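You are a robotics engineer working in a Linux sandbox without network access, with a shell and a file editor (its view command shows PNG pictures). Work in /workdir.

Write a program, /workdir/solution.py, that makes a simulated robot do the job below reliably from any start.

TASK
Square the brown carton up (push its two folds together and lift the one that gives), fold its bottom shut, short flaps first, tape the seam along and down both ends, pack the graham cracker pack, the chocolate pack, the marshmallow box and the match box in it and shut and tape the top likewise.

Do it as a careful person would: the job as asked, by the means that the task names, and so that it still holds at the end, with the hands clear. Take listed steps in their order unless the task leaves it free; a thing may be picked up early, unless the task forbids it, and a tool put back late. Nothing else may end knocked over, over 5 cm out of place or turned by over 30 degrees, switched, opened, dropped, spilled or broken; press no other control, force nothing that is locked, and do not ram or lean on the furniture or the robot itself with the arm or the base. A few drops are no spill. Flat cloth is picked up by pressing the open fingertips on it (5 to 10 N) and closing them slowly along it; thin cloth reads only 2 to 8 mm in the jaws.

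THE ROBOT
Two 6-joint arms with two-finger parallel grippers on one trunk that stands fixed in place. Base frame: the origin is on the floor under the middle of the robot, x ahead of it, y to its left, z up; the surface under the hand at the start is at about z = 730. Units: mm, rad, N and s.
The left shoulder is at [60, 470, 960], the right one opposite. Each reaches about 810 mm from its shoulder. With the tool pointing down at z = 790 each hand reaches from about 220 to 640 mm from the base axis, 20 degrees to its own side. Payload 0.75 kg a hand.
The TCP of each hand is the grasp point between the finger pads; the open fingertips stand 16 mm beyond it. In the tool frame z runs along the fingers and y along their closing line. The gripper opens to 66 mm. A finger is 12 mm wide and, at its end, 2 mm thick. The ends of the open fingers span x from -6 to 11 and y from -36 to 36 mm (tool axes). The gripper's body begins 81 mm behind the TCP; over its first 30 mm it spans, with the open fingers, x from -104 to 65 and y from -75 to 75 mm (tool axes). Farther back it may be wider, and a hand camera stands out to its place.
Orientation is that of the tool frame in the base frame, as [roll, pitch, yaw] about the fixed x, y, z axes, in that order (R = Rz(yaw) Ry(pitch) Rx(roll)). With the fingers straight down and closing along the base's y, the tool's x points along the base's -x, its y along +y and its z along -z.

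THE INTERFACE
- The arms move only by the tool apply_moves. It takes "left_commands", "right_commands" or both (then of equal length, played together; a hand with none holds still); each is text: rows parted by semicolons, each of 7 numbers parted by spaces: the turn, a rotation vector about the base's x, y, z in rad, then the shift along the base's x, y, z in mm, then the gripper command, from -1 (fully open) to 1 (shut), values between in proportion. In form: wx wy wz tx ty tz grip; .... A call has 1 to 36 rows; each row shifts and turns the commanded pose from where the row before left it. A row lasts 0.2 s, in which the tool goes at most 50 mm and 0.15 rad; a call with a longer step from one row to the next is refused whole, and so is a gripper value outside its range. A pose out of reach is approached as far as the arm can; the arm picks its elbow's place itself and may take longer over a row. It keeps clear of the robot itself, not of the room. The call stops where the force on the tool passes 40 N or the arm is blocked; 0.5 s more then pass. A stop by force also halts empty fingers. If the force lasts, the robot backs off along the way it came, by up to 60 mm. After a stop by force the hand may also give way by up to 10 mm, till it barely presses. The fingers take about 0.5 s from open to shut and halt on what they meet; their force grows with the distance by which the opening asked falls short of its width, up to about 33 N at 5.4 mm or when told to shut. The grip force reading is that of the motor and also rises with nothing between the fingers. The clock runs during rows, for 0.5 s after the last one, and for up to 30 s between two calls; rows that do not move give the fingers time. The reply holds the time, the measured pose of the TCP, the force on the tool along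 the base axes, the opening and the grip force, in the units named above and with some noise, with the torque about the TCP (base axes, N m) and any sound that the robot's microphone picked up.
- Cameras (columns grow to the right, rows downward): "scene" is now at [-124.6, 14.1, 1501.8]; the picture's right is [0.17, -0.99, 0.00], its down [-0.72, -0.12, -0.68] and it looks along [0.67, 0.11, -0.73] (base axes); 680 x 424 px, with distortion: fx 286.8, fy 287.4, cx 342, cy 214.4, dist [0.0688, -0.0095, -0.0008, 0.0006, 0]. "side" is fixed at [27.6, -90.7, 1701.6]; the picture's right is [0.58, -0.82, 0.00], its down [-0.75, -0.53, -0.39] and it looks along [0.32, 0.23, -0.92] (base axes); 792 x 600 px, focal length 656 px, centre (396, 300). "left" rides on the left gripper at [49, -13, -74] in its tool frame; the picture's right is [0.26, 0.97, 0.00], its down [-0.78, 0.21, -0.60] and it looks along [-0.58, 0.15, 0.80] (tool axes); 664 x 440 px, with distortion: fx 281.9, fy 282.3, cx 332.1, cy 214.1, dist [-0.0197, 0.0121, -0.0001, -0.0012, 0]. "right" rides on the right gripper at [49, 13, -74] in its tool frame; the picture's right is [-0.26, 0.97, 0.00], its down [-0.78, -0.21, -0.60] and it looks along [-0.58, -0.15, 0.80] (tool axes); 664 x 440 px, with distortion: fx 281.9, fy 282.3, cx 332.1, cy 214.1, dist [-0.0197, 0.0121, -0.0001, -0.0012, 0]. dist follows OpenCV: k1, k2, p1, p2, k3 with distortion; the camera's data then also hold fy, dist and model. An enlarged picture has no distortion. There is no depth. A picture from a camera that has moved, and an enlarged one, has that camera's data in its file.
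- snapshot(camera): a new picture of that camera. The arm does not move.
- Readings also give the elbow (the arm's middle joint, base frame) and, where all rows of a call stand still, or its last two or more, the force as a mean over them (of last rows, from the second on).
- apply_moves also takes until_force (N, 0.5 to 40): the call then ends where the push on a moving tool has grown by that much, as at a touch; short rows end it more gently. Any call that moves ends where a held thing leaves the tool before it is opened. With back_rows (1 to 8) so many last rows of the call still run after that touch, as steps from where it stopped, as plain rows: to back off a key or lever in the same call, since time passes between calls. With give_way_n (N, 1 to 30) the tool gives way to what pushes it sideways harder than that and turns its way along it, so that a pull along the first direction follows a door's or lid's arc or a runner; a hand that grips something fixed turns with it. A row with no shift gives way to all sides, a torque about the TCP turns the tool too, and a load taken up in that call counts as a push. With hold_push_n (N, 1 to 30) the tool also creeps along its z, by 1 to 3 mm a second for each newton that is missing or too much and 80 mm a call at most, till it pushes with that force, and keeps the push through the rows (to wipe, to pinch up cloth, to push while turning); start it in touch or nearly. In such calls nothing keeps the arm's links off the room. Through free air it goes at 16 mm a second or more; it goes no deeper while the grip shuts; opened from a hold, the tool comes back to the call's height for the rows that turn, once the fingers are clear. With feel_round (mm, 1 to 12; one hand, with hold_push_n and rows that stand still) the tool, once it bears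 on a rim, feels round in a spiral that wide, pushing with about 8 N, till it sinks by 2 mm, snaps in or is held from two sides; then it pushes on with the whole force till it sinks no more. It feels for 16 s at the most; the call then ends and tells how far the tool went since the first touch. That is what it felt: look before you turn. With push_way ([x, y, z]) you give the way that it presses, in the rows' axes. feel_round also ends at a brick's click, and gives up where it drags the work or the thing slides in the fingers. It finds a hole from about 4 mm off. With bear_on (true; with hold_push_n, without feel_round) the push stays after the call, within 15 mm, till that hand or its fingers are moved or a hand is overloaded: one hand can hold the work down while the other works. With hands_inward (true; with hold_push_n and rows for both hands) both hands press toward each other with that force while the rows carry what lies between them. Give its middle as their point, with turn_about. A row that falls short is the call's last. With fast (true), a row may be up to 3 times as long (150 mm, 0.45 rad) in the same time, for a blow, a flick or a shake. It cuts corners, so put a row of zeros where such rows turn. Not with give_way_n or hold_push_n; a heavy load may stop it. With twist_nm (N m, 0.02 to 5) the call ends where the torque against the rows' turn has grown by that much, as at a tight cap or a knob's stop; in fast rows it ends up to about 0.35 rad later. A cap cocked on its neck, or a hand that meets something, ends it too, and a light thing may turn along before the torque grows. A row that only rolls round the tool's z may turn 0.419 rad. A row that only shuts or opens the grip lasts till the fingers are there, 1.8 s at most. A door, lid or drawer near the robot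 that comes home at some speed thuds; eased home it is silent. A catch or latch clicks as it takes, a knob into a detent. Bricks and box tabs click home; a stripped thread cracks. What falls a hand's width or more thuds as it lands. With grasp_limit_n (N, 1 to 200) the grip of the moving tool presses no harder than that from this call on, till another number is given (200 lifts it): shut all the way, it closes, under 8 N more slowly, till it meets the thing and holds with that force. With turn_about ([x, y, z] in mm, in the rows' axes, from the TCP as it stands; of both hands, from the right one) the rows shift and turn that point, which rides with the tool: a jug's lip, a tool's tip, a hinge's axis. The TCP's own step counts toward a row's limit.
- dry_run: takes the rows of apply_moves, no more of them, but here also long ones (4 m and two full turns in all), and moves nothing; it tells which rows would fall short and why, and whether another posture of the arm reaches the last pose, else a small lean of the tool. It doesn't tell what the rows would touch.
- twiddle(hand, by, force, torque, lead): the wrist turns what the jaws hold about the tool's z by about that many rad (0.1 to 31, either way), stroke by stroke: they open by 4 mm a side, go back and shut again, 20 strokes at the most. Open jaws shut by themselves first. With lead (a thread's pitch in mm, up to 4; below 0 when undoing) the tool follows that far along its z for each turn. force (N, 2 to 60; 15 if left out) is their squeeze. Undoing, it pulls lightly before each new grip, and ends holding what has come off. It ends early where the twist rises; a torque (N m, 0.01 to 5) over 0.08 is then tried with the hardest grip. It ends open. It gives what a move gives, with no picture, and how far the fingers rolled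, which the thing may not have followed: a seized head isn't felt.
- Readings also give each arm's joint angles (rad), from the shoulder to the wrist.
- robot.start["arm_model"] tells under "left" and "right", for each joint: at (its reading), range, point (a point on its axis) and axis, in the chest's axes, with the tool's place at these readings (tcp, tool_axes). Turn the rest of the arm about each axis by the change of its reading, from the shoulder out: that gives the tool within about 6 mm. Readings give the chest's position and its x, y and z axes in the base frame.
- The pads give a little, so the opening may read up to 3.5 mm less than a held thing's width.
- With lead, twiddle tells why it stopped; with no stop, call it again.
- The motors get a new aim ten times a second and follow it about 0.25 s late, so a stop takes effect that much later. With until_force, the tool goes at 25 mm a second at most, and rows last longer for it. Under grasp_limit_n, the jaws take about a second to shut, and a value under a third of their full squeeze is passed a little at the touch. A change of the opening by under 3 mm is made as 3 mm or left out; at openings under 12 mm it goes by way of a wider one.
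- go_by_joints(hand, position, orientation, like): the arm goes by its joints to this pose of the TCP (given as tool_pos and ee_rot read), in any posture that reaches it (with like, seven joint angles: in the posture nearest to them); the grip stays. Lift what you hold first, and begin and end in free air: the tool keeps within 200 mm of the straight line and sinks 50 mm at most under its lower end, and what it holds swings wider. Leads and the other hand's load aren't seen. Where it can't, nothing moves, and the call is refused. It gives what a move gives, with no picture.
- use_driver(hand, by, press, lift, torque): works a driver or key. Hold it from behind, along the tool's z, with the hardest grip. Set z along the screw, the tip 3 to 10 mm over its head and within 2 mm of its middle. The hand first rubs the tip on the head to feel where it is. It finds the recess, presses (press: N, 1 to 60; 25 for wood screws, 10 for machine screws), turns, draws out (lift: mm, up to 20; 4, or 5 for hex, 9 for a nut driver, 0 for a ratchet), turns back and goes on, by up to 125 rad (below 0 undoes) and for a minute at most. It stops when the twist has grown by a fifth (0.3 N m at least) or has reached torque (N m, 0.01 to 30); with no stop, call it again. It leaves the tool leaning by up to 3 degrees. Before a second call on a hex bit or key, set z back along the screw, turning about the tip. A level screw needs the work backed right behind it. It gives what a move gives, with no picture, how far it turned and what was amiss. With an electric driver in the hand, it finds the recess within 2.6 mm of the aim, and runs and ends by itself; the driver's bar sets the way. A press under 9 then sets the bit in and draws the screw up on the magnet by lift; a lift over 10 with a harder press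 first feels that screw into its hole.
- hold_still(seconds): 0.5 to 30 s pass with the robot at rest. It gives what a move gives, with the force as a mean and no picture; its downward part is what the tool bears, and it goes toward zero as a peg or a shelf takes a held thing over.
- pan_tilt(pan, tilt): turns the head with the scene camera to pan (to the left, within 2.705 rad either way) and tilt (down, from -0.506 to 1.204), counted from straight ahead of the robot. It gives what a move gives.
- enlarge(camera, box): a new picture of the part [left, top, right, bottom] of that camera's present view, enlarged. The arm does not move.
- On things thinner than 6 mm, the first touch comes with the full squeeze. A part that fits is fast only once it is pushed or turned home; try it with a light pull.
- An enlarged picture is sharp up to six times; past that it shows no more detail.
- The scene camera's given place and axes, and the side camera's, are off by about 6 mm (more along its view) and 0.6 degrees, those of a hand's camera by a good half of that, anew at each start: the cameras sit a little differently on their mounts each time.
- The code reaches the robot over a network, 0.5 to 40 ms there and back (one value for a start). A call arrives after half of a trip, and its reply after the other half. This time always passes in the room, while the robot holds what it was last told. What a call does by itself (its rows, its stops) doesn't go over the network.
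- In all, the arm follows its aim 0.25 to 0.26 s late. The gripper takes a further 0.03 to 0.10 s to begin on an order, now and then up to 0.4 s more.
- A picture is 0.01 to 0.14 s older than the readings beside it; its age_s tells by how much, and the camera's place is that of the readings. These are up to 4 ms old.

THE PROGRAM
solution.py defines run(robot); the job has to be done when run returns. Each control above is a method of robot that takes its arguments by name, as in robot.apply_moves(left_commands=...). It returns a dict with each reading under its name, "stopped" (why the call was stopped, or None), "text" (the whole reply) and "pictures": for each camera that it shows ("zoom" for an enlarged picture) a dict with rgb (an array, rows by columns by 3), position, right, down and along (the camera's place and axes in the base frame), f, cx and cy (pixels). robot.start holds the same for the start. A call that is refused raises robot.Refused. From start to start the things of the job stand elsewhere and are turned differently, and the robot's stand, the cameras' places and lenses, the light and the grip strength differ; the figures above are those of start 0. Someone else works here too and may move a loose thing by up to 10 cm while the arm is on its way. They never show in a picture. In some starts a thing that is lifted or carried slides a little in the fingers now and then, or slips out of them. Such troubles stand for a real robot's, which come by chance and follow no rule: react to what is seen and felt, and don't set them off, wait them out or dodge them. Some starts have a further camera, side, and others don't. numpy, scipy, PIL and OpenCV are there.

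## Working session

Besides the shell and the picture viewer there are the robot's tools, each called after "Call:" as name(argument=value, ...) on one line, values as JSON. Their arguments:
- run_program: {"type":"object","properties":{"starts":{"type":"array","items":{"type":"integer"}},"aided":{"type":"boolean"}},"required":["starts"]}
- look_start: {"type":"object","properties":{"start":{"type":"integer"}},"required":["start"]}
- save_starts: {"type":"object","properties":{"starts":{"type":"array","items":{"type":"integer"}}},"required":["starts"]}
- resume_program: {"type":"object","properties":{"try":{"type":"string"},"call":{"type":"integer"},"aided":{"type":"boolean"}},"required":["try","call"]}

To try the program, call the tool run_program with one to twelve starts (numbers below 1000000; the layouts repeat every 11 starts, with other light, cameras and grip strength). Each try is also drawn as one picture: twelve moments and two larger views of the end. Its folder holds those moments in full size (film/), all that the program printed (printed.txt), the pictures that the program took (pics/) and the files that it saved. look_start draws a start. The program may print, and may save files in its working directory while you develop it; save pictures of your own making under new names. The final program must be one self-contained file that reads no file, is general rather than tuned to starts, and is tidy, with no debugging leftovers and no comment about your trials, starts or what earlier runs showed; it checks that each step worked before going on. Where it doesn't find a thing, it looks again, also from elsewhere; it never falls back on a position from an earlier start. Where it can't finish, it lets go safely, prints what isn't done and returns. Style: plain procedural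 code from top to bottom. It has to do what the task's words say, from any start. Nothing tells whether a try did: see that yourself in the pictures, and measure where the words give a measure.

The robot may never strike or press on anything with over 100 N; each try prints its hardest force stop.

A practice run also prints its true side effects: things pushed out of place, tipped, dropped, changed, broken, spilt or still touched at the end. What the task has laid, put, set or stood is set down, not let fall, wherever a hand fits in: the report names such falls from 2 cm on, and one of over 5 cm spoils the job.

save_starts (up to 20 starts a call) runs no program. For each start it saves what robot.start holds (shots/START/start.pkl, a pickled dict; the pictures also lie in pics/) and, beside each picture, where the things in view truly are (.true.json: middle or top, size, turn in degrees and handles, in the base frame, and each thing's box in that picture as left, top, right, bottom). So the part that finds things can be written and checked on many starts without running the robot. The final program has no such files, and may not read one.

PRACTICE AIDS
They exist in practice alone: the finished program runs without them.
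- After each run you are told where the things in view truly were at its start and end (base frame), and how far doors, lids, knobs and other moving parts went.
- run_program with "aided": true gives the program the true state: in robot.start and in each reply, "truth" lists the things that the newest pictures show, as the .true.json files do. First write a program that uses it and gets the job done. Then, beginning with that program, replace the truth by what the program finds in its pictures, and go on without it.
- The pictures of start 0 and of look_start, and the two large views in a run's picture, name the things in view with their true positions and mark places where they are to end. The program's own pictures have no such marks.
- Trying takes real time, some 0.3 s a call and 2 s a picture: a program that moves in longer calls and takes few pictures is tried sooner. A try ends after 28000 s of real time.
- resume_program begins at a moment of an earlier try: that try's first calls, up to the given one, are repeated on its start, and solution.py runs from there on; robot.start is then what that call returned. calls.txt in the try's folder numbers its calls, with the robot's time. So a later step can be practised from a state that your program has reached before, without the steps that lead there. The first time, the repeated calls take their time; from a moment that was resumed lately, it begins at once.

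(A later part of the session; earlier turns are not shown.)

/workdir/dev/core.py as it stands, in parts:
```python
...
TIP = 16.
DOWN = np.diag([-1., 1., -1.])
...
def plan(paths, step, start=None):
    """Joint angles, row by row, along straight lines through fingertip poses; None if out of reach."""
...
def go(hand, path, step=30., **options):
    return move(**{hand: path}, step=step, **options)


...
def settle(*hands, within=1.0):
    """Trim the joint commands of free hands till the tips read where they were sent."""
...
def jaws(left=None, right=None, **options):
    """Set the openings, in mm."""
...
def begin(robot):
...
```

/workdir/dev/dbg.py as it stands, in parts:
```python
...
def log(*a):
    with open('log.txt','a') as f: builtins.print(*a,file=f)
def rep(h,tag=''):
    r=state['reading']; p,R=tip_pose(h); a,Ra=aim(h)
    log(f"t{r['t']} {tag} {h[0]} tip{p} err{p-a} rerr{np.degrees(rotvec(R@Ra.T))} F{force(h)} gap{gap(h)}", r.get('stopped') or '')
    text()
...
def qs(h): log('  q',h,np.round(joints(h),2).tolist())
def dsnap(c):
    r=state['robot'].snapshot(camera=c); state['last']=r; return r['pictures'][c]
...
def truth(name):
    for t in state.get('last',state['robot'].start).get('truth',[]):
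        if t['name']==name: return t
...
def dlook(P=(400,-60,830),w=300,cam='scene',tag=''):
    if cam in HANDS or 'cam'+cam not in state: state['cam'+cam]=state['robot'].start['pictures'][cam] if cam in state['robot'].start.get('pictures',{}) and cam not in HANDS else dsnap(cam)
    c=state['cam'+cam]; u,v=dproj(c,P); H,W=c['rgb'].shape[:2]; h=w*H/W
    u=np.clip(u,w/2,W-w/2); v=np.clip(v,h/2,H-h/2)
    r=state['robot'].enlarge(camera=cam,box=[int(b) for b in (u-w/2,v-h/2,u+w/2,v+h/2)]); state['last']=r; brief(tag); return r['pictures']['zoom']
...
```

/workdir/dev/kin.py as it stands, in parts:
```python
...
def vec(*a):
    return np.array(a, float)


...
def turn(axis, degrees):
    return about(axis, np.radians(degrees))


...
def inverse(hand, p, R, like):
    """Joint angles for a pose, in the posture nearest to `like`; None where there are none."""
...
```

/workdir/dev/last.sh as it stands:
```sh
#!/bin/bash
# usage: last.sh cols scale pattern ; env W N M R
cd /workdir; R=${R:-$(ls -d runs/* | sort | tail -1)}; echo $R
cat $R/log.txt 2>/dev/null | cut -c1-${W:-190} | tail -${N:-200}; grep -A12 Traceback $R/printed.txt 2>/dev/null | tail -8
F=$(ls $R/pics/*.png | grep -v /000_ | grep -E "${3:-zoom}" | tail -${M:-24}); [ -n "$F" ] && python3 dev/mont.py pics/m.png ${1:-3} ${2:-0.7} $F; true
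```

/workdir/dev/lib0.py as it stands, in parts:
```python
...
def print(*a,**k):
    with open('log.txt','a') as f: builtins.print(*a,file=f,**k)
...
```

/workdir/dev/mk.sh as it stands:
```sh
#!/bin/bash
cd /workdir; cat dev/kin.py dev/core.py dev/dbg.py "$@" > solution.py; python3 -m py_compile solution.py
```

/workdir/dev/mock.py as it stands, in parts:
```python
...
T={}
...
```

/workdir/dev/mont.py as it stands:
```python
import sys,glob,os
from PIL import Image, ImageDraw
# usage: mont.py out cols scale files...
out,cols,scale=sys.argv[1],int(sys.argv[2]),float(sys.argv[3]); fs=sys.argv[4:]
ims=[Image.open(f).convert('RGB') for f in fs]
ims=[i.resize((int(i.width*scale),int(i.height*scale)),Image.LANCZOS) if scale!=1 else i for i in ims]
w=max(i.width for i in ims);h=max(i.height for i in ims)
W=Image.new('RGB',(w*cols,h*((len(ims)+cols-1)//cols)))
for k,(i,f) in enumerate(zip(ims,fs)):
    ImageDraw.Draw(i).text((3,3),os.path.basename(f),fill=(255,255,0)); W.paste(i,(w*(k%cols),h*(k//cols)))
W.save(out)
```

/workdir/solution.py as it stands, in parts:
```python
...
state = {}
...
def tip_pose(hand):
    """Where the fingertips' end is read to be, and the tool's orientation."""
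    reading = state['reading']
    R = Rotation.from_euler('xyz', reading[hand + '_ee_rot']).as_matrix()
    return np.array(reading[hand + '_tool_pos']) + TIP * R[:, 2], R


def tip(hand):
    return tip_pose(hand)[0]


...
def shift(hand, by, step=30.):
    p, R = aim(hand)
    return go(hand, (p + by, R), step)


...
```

View /workdir/pics/m.png

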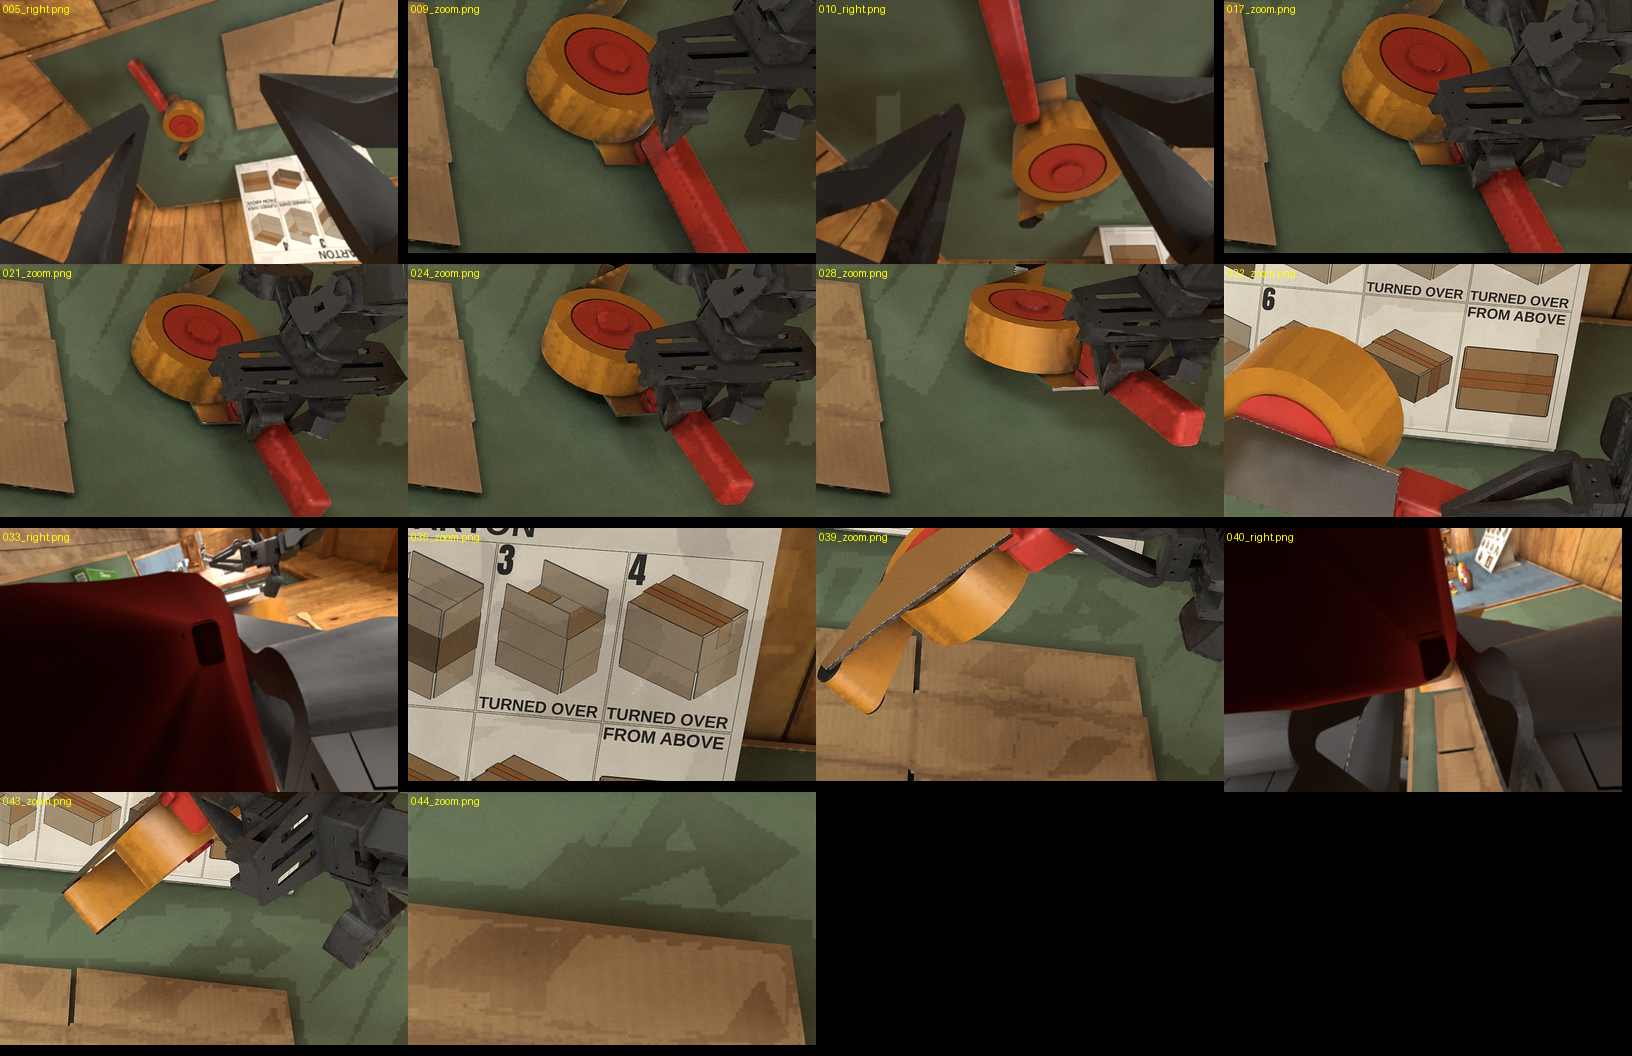

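```bash
cd /workdir
cat > dev/gn.py <<'E'
def gun():
    t=truth('red tape gun'); return vec(*t['centre']),turn(Z,t['yaw'])
GRASP=vec(-60,-18,0); ROLLER=vec(141.5,-50.5,0)
def in_gun(gam): return turn(Y,-(90-gam))@DOWN
def gpose(roller,G,gam=26):
    R=G@in_gun(gam); return roller+G@(GRASP-ROLLER)+TIP*R[:,2],R
def take_gun():
    go('right',(vec(300,-300,1050),DOWN)); dsnap('scene'); dsnap('right')
    c,Rg=gun(); P=c+Rg@GRASP; R=Rg@DOWN
    go('right',[(P+100*Z,R),(P+45*Z,R)]); go('right',(P-16*Z,R),step=10); settle('right')
    jaws(right=0); ro=c+Rg@ROLLER
    G=Rg@turn(Y,20); go('right',gpose(ro+2*Z,G,60),step=10); go('right',gpose(ro+2*Z,G,24),step=10); go('right',gpose(ro+100*Z,G,26),step=10); rep('right'); dlook(c,140); log(truth('red tape gun'))
    return c,Rg
E
cat > dev/e6.py <<'E'
def run(robot):
    begin(robot); c,Rg=take_gun()
    G=np.column_stack([-Z,-Y,-X]); ro=vec(460,-220,850)
    go('right',[gpose(vec(520,-300,880),turn(Z,10)@turn(Y,80)),gpose(vec(480,-240,860),turn(Z,100)@turn(Y,90)),gpose(ro,G)],step=20); rep('right'); qs('right'); dlook(ro+100*Z,200); log(truth('red tape gun')); dlook(ro,50)
    go('right',gpose(ro,turn(Z,-60)@G),step=20); dlook(ro,50)
    go('right',gpose(ro,turn(Z,-120)@G),step=20); dlook(ro,50)
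    go('right',gpose(ro,turn(Z,-180)@G),step=20); dlook(ro,50)
E
dev/mk.sh dev/gn.py dev/e6.py; python3 -W ignore dev/mock.py 10 v 2>&1 | grep -E ' q |Trou|line|ok|ROW' | cut -c1-150
```

```text
  File "/workdir/dev/mock.py", line 27, in <module>
    rb=Rb(); G['run'](rb); print('mock ok',rb.n,'calls',rb.r['t'],'s')
  File "solution.py", line 331, in run
    go('right',[gpose(vec(520,-300,880),turn(Z,10)@turn(Y,80)),gpose(vec(480,-240,860),turn(Z,100)@turn(Y,90)),gpose(ro,G)],step=20); rep('right'); qs
  File "solution.py", line 212, in go
  File "solution.py", line 207, in move
    raise Trouble('a pose is out of reach')
Trouble: a pose is out of reach
```

```bash
cd /workdir && cat > dev/e6.py <<'E'
def run(robot):
    begin(robot); go('left',(vec(330,330,1000),DOWN)); c,Rg=take_gun()
    G=turn(Y,90); ro=vec(400,-170,850)
    go('right',[gpose(vec(450,-300,850),turn(Y,80)),gpose(ro,G)],step=20); rep('right'); qs('right'); dlook(ro+100*Z,200); log(truth('red tape gun')); dlook(ro+20*Z,50)
    for a in (60,120,180,-60):
        if a<0: go('right',[gpose(ro,turn(Z,90)@G),gpose(ro,G)],step=30)
        go('right',gpose(ro,turn(Z,a)@G),step=30); dlook(ro+20*Z,50); log(truth('red tape gun')['centre'],ro+turn(Z,a)@G@-ROLLER)
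E
dev/mk.sh dev/gn.py dev/e6.py; python3 -W ignore dev/mock.py 10 v 2>&1 | grep -E ' q |Trou|line|ok|ROW' | cut -c1-150
```

```text
  File "/workdir/dev/mock.py", line 27, in <module>
    rb=Rb(); G['run'](rb); print('mock ok',rb.n,'calls',rb.r['t'],'s')
  File "solution.py", line 331, in run
    go('right',[gpose(vec(450,-300,850),turn(Y,80)),gpose(ro,G)],step=20); rep('right'); qs('right'); dlook(ro+100*Z,200); log(truth('red tape gun'));
  File "solution.py", line 212, in go
  File "solution.py", line 207, in move
    raise Trouble('a pose is out of reach')
Trouble: a pose is out of reach
```

Call:
run_program(starts=[10], aided=true)

```text
start 10: the program crashed; ended at 19 s after 13 calls; force stops 0; side effects: campfire gun is still touched; picture: runs/024_start10/film.png
truly, at the start (base frame, mm): brown carton middle [460.0, 10.0, 732.0], turned -90.0 degrees; graham cracker pack middle [320.0, 268.0, 750.0], turned 77.0 degrees; brown carton inside top [415.0, 10.0, 813.0], turned -90.0 degrees; chocolate pack middle [426.0, 298.0, 743.0], turned 97.0 degrees; marshmallow box middle [516.0, 245.0, 751.0], turned -89.0 degrees; match box middle [670.0, 260.0, 743.0], turned 36.0 degrees; brown carton front bottom flap middle [369.0, 10.0, 732.0], turned to 0.0 degrees (shut 90.0, open 0.0); brown carton left bottom flap middle [373.0, 45.0, 738.0], turned to 0.0 degrees (shut 90.0, open 0.0); brown carton back bottom flap middle [369.0, -150.0, 741.0], turned to 0.0 degrees (shut 90.0, open 0.0); brown carton left wall middle [460.0, 45.0, 738.0], turned to 2.0 degrees (shut 90.0, open 0.0); brown carton back wall middle [460.0, -150.0, 741.0], turned to 178.0 degrees (shut 90.0, open 0.0); brown carton right bottom flap middle [373.0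, -185.0, 735.0], turned to -0.0 degrees (shut 90.0, open 0.0); brown carton left top flap middle [547.0, 45.0, 738.0], turned to 0.0 degrees (shut 90.0, open 0.0); brown carton front top flap middle [551.0, 10.0, 732.0], turned to 0.0 degrees (shut 90.0, open 0.0); brown carton back top flap middle [551.0, -150.0, 741.0], turned to 0.0 degrees (shut 90.0, open 0.0)
truly, at the end (base frame, mm): brown carton middle [460.0, 10.0, 732.0], turned -90.0 degrees; graham cracker pack middle [320.0, 268.0, 750.0], turned 77.0 degrees; brown carton inside top [415.0, 10.0, 813.0], turned -90.0 degrees; chocolate pack middle [426.0, 298.0, 743.0], turned 97.0 degrees; marshmallow box middle [516.0, 245.0, 751.0], turned -89.0 degrees; match box middle [670.0, 260.0, 743.0], turned 36.0 degrees; red tape gun middle [468.0, -413.0, 858.0], turned 10.0 degrees; brown carton right wall middle [460.0, -185.0, 735.0], turned to 2.0 degrees (shut 90.0, open 0.0); brown carton right bottom flap middle [373.0, -185.0, 735.0], turned to -0.0 degrees (shut 90.0, open 0.0); brown carton right top flap middle [547.0, -185.0, 735.0], turned to -0.0 degrees (shut 90.0, open 0.0); brown carton back wall middle [460.0, -150.0, 741.0], turned to 178.0 degrees (shut 90.0, open 0.0); brown carton back bottom flap middle [369.0, -150.0, 741.0], turned to 0.0 degrees (shut 90.0, open 0.0); brown carton back top flap middle [551.0, -150.0, 741.0], turned to 0.0 degrees (shut 90.0, open 0.0); brown carton left bottom flap middle [373.0, 45.0, 738.0], turned to 0.0 degrees (shut 90.0, open 0.0); brown carton left wall middle [460.0, 45.0, 738.0], turned to 2.0 degrees (shut 90.0, open 0.0); brown carton front bottom flap middle [369.0, 10.0, 732.0], turned to 0.0 degrees (shut 90.0, open 0.0)
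truly, parts that move: brown carton front bottom flap turns from 90 (shut) to 0 (open) degrees: 0 at the start, 0 to 0 on the way, 0 at the end; brown carton left bottom flap turns from 90 (shut) to 0 (open) degrees: 0 at the start, 0 to 0 on the way, 0 at the end; brown carton back bottom flap turns from 90 (shut) to 0 (open) degrees: 0 at the start, 0 to 0 on the way, 0 at the end; brown carton left wall turns from 90 (shut) to 0 (open) degrees: 2 at the start, 2 to 2 on the way, 2 at the end; brown carton back wall turns from 90 (shut) to 0 (open) degrees: 178 at the start, 178 to 178 on the way, 178 at the end; brown carton right bottom flap turns from 90 (shut) to 0 (open) degrees: -0 at the start, -0 to -0 on the way, -0 at the end; brown carton left top flap turns from 90 (shut) to 0 (open) degrees: 0 at the start, 0 to 0 on the way, 0 at the end; brown carton front top flap turns from 90 (shut) to 0 (open) degrees: 0 at the start, 0 to 0 on the way, 0 at the end
Traceback (most recent call last):
  File "solution.py", line 331, in run
    go('right',[gpose(vec(450,-300,850),turn(Y,80)),gpose(ro,G)],step=20); rep('right'); qs('right'); dlook(ro+100*Z,200); log(truth('red tape gun')); dlook(ro+20*Z,50)
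    ~~^^^^^^^^^^^^^^^^^^^^^^^^^^^^^^^^^^^^^^^^^^^^^^^^^^^^^^^^^^^^^^^^^^^
  File "solution.py", line 212, in go
    return move(**{hand: path}, step=step, **options)
  File "solution.py", line 207, in move
    raise Trouble('a pose is out of reach')
<run_path>.Trouble: a pose is out of reach
```

```bash
cd /workdir && W=200 dev/last.sh 3 0.8 'zoom' | grep -v '   T '
```

```text
runs/024_start10
t19.3  r tip[ 437.2 -437.4  913.1] err[-3.7  2.7 -3.4] rerr[-2.3 13.   0.7] F[ 0.  -0.1 -8. ] gap21.9 
{'name': 'red tape gun', 'centre': [468.0, -413.0, 858.0], 'size': [307.0, 125.0, 58.0], 'yaw': 10.0, 'tilt': 48, 'foot_top_z': [723.0, 992.0], 'handles': [[409.0, -441.0, 927.0]]}
  File "solution.py", line 331, in run
    go('right',[gpose(vec(450,-300,850),turn(Y,80)),gpose(ro,G)],step=20); rep('right'); qs('right'); dlook(ro+100*Z,200); log(truth('red tape gun')); dlook(ro+20*Z,50)
    ~~^^^^^^^^^^^^^^^^^^^^^^^^^^^^^^^^^^^^^^^^^^^^^^^^^^^^^^^^^^^^^^^^^^^
  File "solution.py", line 212, in go
    return move(**{hand: path}, step=step, **options)
  File "solution.py", line 207, in move
    raise Trouble('a pose is out of reach')
<run_path>.Trouble: a pose is out of reach
```

View /workdir/pics/m.png

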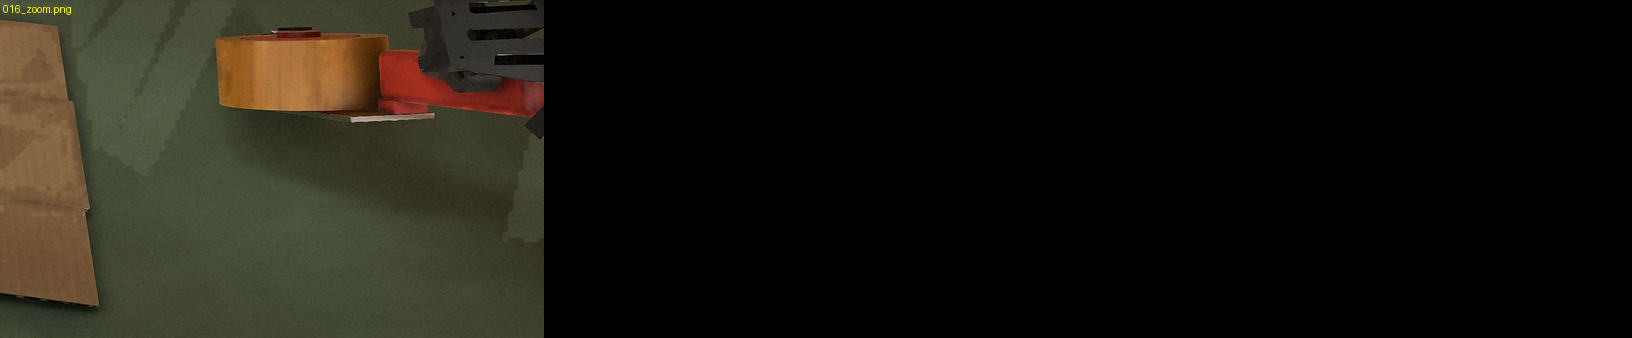

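```bash
cd /workdir && cut -c1-160 runs/024_start10/calls.txt | tail -9; cat > /tmp/t.py <<'E'
exec(open('/workdir/dev/kin.py').read()+open('/workdir/dev/core.py').read()+open('/workdir/dev/gn.py').read())
np.set_printoptions(precision=2,suppress=True)
c=vec(474,-416,759);Rg=turn(Z,10);P=c+Rg@GRASP;ro=c+Rg@ROLLER;G=Rg@turn(Y,20)
q=inverse('right',P,Rg@DOWN,vec(0,0,1.5,0,1,0))
pl=plan({'right':[gpose(ro+2*Z,G,60),gpose(ro+2*Z,G,24),gpose(ro+100*Z,G,26)]},10,{'right':q})
print(np.array(pl['right'])[::3])
E
python3 /tmp/t.py
```

```text
5 5.2 s snapshot
6 5.2 s snapshot
7 8.0 s apply_moves
8 9.9 s apply_moves
9 11.0 s apply_moves
10 13.1 s apply_moves
11 16.7 s apply_moves
12 19.3 s apply_moves
13 19.3 s enlarge
[[ 0.07  0.42  2.08  0.    0.61 -0.11]
 [ 0.07  0.34  2.11  0.02  0.61 -0.12]
 [ 0.07  0.25  2.13  0.03  0.61 -0.13]
 [ 0.06  0.2   2.18  0.05  0.53 -0.16]
 [ 0.05  0.17  2.25  0.1   0.4  -0.2 ]
 [ 0.05  0.15  2.32  0.19  0.27 -0.3 ]
 [ 0.04  0.14  2.38  0.48  0.14 -0.6 ]
 [ 0.03  0.13  2.44  1.86  0.08 -1.97]
 [ 0.02  0.14  2.5   2.65  0.2  -2.77]
 [ 0.02  0.17  2.55  2.82  0.36 -2.95]
 [ 0.01  0.09  2.55  2.76  0.32 -2.89]
 [ 0.01 -0.02  2.53  2.47  0.18 -2.59]
 [ 0.02 -0.12  2.49  1.5   0.11 -1.61]]
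```

```bash
cd /workdir && cat > dev/gn.py <<'E'
def gun():
    t=truth('red tape gun'); return vec(*t['centre']),turn(Z,t['yaw'])
ROLLER=vec(141.5,-50.5,0); GRASP=vec(-95,-18,0)
def in_gun(gam): return turn(Y,-(90-gam))@DOWN
def gpose(roller,G,gam=None):
    R=G@in_gun(state['gam'] if gam is None else gam); return roller+G@(GRASP-ROLLER)+TIP*R[:,2],R
def gun_in_tool():
    t=truth('red tape gun'); p,R=tip_pose('right'); p=p-TIP*R[:,2]
    c=R.T@(vec(*t['centre'])-p); s=f'gun centre in tool {c}'
    if 'handles' in t: s+=f" handle {R.T@(vec(*t['handles'][0])-p)}"
    log(s,'tilt',t['tilt'],'yaw',t['yaw']); return np.degrees(np.arctan2(-c[0],c[2]))
def take_gun():
    go('right',(vec(300,-300,1050),DOWN)); dsnap('scene'); dsnap('right')
    c,Rg=gun(); P=c+Rg@GRASP; R=Rg@DOWN
    go('right',[(P+100*Z,R),(P+45*Z,R)]); go('right',(P-14*Z,R),step=10); settle('right')
    jaws(right=0); ro=c+Rg@ROLLER
    go('right',[(gpose(ro-Rg@X*a*1.5-Z*a/6,Rg@turn(Y,a),90-a)[0],R) for a in (15,30,45,60,75)],step=15)
    shift('right',60*Z); dlook(tip('right')-100*Z,170); state['gam']=gun_in_tool(); log('gamma',state['gam'])
    return c,Rg
E
cat > dev/e6.py <<'E'
def run(robot):
    begin(robot); go('left',(vec(330,330,1000),DOWN)); c,Rg=take_gun()
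    G=turn(Y,90); ro=vec(400,-170,850)
    go('right',[gpose(vec(450,-300,850),turn(Y,90)),gpose(ro,G)],step=20); rep('right'); qs('right'); dlook(ro+100*Z,200); gun_in_tool(); dlook(ro+20*Z,50); dsnap('right')
    for a in (60,120,180,-60):
        if a<0: go('right',[gpose(ro,turn(Z,90)@G),gpose(ro,G)],step=30)
        go('right',gpose(ro,turn(Z,a)@G),step=30); dlook(ro+20*Z,50); gun_in_tool()
E
dev/mk.sh dev/gn.py dev/e6.py; sed -i 's/^T={}/T={}/' dev/mock.py; sed "s/state\['gam'\]=gun_in_tool()/state['gam']=15/" -i solution.py; python3 -W ignore dev/mock.py 10 v 2>&1 | grep -E ' q |Trou|line|ok|ROW' | cut -c1-150; dev/mk.sh dev/gn.py dev/e6.py
```

```text
  File "/workdir/dev/mock.py", line 27, in <module>
    rb=Rb(); G['run'](rb); print('mock ok',rb.n,'calls',rb.r['t'],'s')
  File "solution.py", line 337, in run
    go('right',[gpose(vec(450,-300,850),turn(Y,90)),gpose(ro,G)],step=20); rep('right'); qs('right'); dlook(ro+100*Z,200); gun_in_tool(); dlook(ro+20*
  File "solution.py", line 212, in go
  File "solution.py", line 207, in move
    raise Trouble('a pose is out of reach')
Trouble: a pose is out of reach
```

```bash
cd /workdir && ls -la . dev && cat dev/kin.py dev/core.py
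```

```text
.:
total 52
drwxr-xr-x  8 agent agent  4096 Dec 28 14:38 .
drwxr-xr-x 22 root  root   4096 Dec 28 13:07 ..
drwxr-xr-x  2 agent agent  4096 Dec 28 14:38 __pycache__
drwxr-xr-x  2 agent agent  4096 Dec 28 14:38 dev
drwxr-xr-x  2 agent agent  4096 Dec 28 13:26 pics
drwxr-xr-x 27 agent agent  4096 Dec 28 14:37 runs
drwxr-xr-x 13 agent agent  4096 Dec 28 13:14 shots
-rw-r--r--  1 agent agent 13897 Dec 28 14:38 solution.py
drwxr-xr-x  3 agent agent  4096 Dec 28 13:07 start0

dev:
total 92
drwxr-xr-x 2 agent agent 4096 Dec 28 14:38 .
drwxr-xr-x 8 agent agent 4096 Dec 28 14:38 ..
-rw-r--r-- 1 agent agent 7485 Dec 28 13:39 core.py
-rw-r--r-- 1 agent agent 2282 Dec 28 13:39 dbg.py
-rw-r--r-- 1 agent agent  947 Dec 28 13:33 e1.py
-rw-r--r-- 1 agent agent  584 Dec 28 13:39 e2.py
-rw-r--r-- 1 agent agent 1785 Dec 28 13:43 e3.py
-rw-r--r-- 1 agent agent 1851 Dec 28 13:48 e4.py
-rw-r--r-- 1 agent agent  723 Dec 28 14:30 e5.py
-rw-r--r-- 1 agent agent  486 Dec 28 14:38 e6.py
-rw-r--r-- 1 agent agent 1683 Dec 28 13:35 fit1.py
-rw-r--r-- 1 agent agent 1975 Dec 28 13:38 fit2.py
-rw-r--r-- 1 agent agent 1623 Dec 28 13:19 geo.py
-rw-r--r-- 1 agent agent 1091 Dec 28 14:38 gn.py
-rw-r--r-- 1 agent agent 2553 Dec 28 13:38 kin.py
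-rwxr-xr-x 1 agent agent  400 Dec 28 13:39 last.sh
-rw-r--r-- 1 agent agent 6055 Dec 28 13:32 lib0.py
-rwxr-xr-x 1 agent agent  117 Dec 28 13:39 mk.sh
-rw-r--r-- 1 agent agent 1882 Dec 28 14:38 mock.py
-rw-r--r-- 1 agent agent  595 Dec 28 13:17 mont.py
-rw-r--r-- 1 agent agent 1947 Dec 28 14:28 sq.py
import numpy as np
from scipy.spatial.transform import Rotation

HANDS = ('left', 'right')
X, Y, Z = np.eye(3)
SHOULDER = {'left': np.array([60., 470., 960.]), 'right': np.array([60., -470., 960.])}
JOINT_SIGN = {'left': np.array([-1, 1, 1, -1, 1, -1]), 'right': np.ones(6)}
JOINT_LOW = np.array([-3.03, -1.79, 0.06, -3.03, -1.81, -3.03])
JOINT_HIGH = np.array([3.03, 1.20, 3.08, 3.03, 2.17, 3.03])
UPPER_ARM, ELBOW_LEAN, FOREARM, WRIST = 305.85, 0.196, 300., 199.7
TOOL_IN_WRIST = np.array([[0., 0., 1.], [0., 1., 0.], [-1., 0., 0.]])


def vec(*a):
    return np.array(a, float)


def unit(v):
    return np.asarray(v, float) / np.linalg.norm(v)


def about(axis, angle):
    """Rotation by an angle in rad about a unit axis."""
    x, y, z = axis
    k = np.array([[0, -z, y], [z, 0, -x], [-y, x, 0]])
    return np.eye(3) + np.sin(angle) * k + (1 - np.cos(angle)) * k @ k


def turn(axis, degrees):
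    return about(axis, np.radians(degrees))


def rotvec(R):
    return Rotation.from_matrix(R).as_rotvec()


def wrap(a):
    return (a + np.pi) % (2 * np.pi) - np.pi


def forward(hand, q):
    upper = about(Z, q[0]) @ about(Y, q[1] + ELBOW_LEAN)
    fore = about(Z, q[0]) @ about(Y, q[1] + q[2] - np.pi / 2)
    R = fore @ about(X, q[3]) @ about(Y, q[4]) @ about(X, q[5]) @ TOOL_IN_WRIST
    return SHOULDER[hand] + UPPER_ARM * upper[:, 2] + FOREARM * fore[:, 0] + WRIST * R[:, 2], R


def inverse(hand, p, R, like):
    """Joint angles for a pose, in the posture nearest to `like`; None where there are none."""
    w = p - WRIST * R[:, 2] - SHOULDER[hand]
    d = np.linalg.norm(w)
    if not 120 < d < UPPER_ARM + FOREARM - 3:
        return None
    heading = np.arctan2(w[1], w[0])
    lean = np.arctan2(np.hypot(w[0], w[1]), w[2])
    at_shoulder = np.arccos((UPPER_ARM ** 2 + d * d - FOREARM ** 2) / (2 * UPPER_ARM * d))
    at_elbow = np.arccos((UPPER_ARM ** 2 + FOREARM ** 2 - d * d) / (2 * UPPER_ARM * FOREARM))
    q1 = lean - at_shoulder - ELBOW_LEAN
    q2 = np.pi - at_elbow + ELBOW_LEAN
    M = (about(Z, heading) @ about(Y, q1 + q2 - np.pi / 2)).T @ R @ TOOL_IN_WRIST.T
    q4 = np.arccos(np.clip(M[0, 0], -1, 1))
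    q3, q5 = np.arctan2(M[1, 0], -M[2, 0]), np.arctan2(M[0, 1], M[0, 2])
    options = []
    for wrist in (vec(q3, q4, q5), vec(q3 + np.pi, -q4, q5 + np.pi)):
        wrist = like[3:] + wrap(wrist - like[3:])
        options.append((np.abs(wrist - like[3:]).sum(), np.r_[heading, q1, q2, wrist]))
    q = min(options, key=lambda o: o[0])[1]
    return q if np.all(q > JOINT_LOW) and np.all(q < JOINT_HIGH) else None


# ---------------------------------------------------------------- moving the arms

TABLE = 730.
TIP = 16.
DOWN = np.diag([-1., 1., -1.])
state = {}


class Trouble(Exception):
    """A step cannot be done."""


def frame(z, y):
    """Tool orientation with the fingers along z, closing as nearly along y as can be."""
    z = unit(z)
    y = unit(y - z * (y @ z))
    return np.column_stack([np.cross(y, z), y, z])


def leaning(toward, degrees):
    """Finger direction: down, with the tips ahead in a level direction."""
    return -Z * np.cos(np.radians(degrees)) + toward * np.sin(np.radians(degrees))


def tip_pose(hand):
    """Where the fingertips' end is read to be, and the tool's orientation."""
    reading = state['reading']
    R = Rotation.from_euler('xyz', reading[hand + '_ee_rot']).as_matrix()
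    return np.array(reading[hand + '_tool_pos']) + TIP * R[:, 2], R


def tip(hand):
    return tip_pose(hand)[0]


def force(hand):
    return np.array(state['reading'][hand + '_contact_force'])


def gap(hand):
    return state['reading'][hand + '_finger_gap']


def joints(hand):
    rough = np.array(state['reading'][hand + '_joint angles'])[[0, 1, 3, 4, 5, 6]] * JOINT_SIGN[hand]
    p, R = tip_pose(hand)
    fine = inverse(hand, p - TIP * R[:, 2], R, rough)
    return rough if fine is None or np.abs(fine - rough).max() > 0.05 else fine


def aim(hand):
    """The fingertip pose that the hand was last sent to."""
    p, R = forward(hand, state[hand]['q'])
    return p + TIP * R[:, 2], R


def with_play(hand):
    """The joint command that brings a joint to its aim against friction and sag."""
    arm = state[hand]
    q = arm['q']
    p, R = forward(hand, q)
    elbow = UPPER_ARM * np.sin(q[1] + ELBOW_LEAN) / 100
    load = np.linalg.norm((p - 100 * R[:, 2] - SHOULDER[hand])[:2]) / 100
    up = vec(3.5, 11.5 - 4.9 * elbow - 0.4 * load, -1.5, 4, 10, 4) / 1000
    down = vec(-3, -9.5 - 6.5 * elbow - 4 * load, -19, -4, 0, -4) / 1000
    return np.clip(q + arm['trim'] + (up + down) / 2 + arm['way'] * (up - down) / 2, JOINT_LOW, JOINT_HIGH)


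def next_row(hand):
    arm = state[hand]
    p, R = forward(hand, with_play(hand))
    row = np.r_[rotvec(R @ arm['sent'][1].T), p - arm['sent'][0], np.clip(1 - arm['gap'] / 33, -1, 1)]
    arm['sent'] = p, R
    return ' '.join('%.5f' % v for v in row)


def take_over(hand):
    """Carry on from where the hand has come to rest."""
    p, R = tip_pose(hand)
    state[hand].update(q=joints(hand), way=np.zeros(6), trim=np.zeros(6), sent=(p - TIP * R[:, 2], R))


def send(rows, **options):
    """Play rows for one or both hands; True unless the robot stopped them."""
    for first in range(0, len(next(iter(rows.values()))), 36):
        commands = {hand + '_commands': ';'.join(r[first:first + 36]) for hand, r in rows.items()}
        state['reading'] = state['robot'].apply_moves(**commands, **options)
        if state['reading']['stopped']:
            for hand in rows:
                take_over(hand)
            return False
    return True


def plan(paths, step, start=None):
    """Joint angles, row by row, along straight lines through fingertip poses; None if out of reach."""
    q = {hand: state[hand]['q'] if start is None else start[hand] for hand in paths}
    planned = {hand: [] for hand in paths}
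    for k in range(max(len(path) for path in paths.values())):
        legs, count = {}, 1
        for hand, path in paths.items():
            p, R = forward(hand, q[hand])
            p = p + TIP * R[:, 2]
            goal, attitude = path[min(k, len(path) - 1)]
            legs[hand] = p, R, goal - p, rotvec(attitude @ R.T)
            count = max(count, np.linalg.norm(goal - p) / step, np.linalg.norm(legs[hand][3]) * 330 / step)
        count = int(np.ceil(count - 1e-3))
        for hand, (p, R, shift, spin) in legs.items():
            for part in np.arange(1, count + 1) / count:
                attitude = Rotation.from_rotvec(spin * part).as_matrix() @ R
                q[hand] = inverse(hand, p + shift * part - TIP * attitude[:, 2], attitude, q[hand])
                if q[hand] is None:
                    return None
                planned[hand].append(q[hand])
    return planned


def play(planned, **options):
    rows = {hand: [] for hand in planned}
    for hand, path in planned.items():
        arm = state[hand]
        for q in path:
            change = q - arm['q']
            arm['way'] = np.clip(arm['way'] + change / 0.001, -1, 1)
            arm['trim'] = arm['trim'] * np.exp(-np.abs(change).max() / 0.5)
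            arm['q'] = q
            rows[hand].append(next_row(hand))
    return send(rows, **options)


def move(left=None, right=None, step=30., **options):
    """Move one or both hands through fingertip poses (position, orientation), in step with each other."""
    paths = {hand: path if isinstance(path, list) else [path]
             for hand, path in zip(HANDS, (left, right)) if path is not None}
    planned = plan(paths, step)
    if planned is None:
        raise Trouble('a pose is out of reach')
    return play(planned, **options)


def go(hand, path, step=30., **options):
    return move(**{hand: path}, step=step, **options)


def shift(hand, by, step=30.):
    p, R = aim(hand)
    return go(hand, (p + by, R), step)


def settle(*hands, within=1.0):
    """Trim the joint commands of free hands till the tips read where they were sent."""
    for _ in range(5):
        rows = {}
        for hand in hands:
            arm = state[hand]
            if np.linalg.norm(tip(hand) - aim(hand)[0]) < within:
                continue
            error = np.clip(arm['q'] - joints(hand), -0.03, 0.03)
            off = np.abs(error) > vec(1, 1, 1.3, 3, 2.5, 8) * within / 1000
            onward = error * arm['way'] > 0
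            arm['trim'] = arm['trim'] + off * error * np.where(onward, 0.9, 0.4)
            arm['way'] = np.where(off, np.sign(error), arm['way'])
            rows[hand] = [next_row(hand)]
        if not rows or not send(rows):
            return


def jaws(left=None, right=None, **options):
    """Set the openings, in mm."""
    rows = {}
    for hand, opening in zip(HANDS, (left, right)):
        if opening is not None:
            state[hand]['gap'] = opening
            rows[hand] = [next_row(hand)]
    return send(rows, **options)


def swing(hand, q, step=0.07):
    """Go to a posture along a straight line in joint space."""
    start = state[hand]['q']
    count = max(1, int(np.ceil(np.abs(q - start).max() / step)))
    while True:
        path = [start + (q - start) * k / count for k in range(count + 1)]
        poses = [forward(hand, j) for j in path]
        if all(np.linalg.norm(a[0] - b[0]) < 32 and np.linalg.norm(rotvec(a[1] @ b[1].T)) < 0.11
               for a, b in zip(poses, poses[1:])):
            return play({hand: path[1:]})
        count += 1 + count // 4


def begin(robot):
    state.update(robot=robot, reading=robot.start)
    for hand in HANDS:
        reading = state['reading']
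        state['reading'] = robot.go_by_joints(hand=hand, position=list(np.add(reading[hand + '_tool_pos'], 3 * Z)),
                                              orientation=list(reading[hand + '_ee_rot']))
        state[hand] = {'gap': 66. if gap(hand) > 63 else max(gap(hand) - 8, 0)}
        take_over(hand)
        state[hand]['sent'] = (np.add(reading[hand + '_tool_pos'], 3 * Z),
                               Rotation.from_euler('xyz', reading[hand + '_ee_rot']).as_matrix())
```

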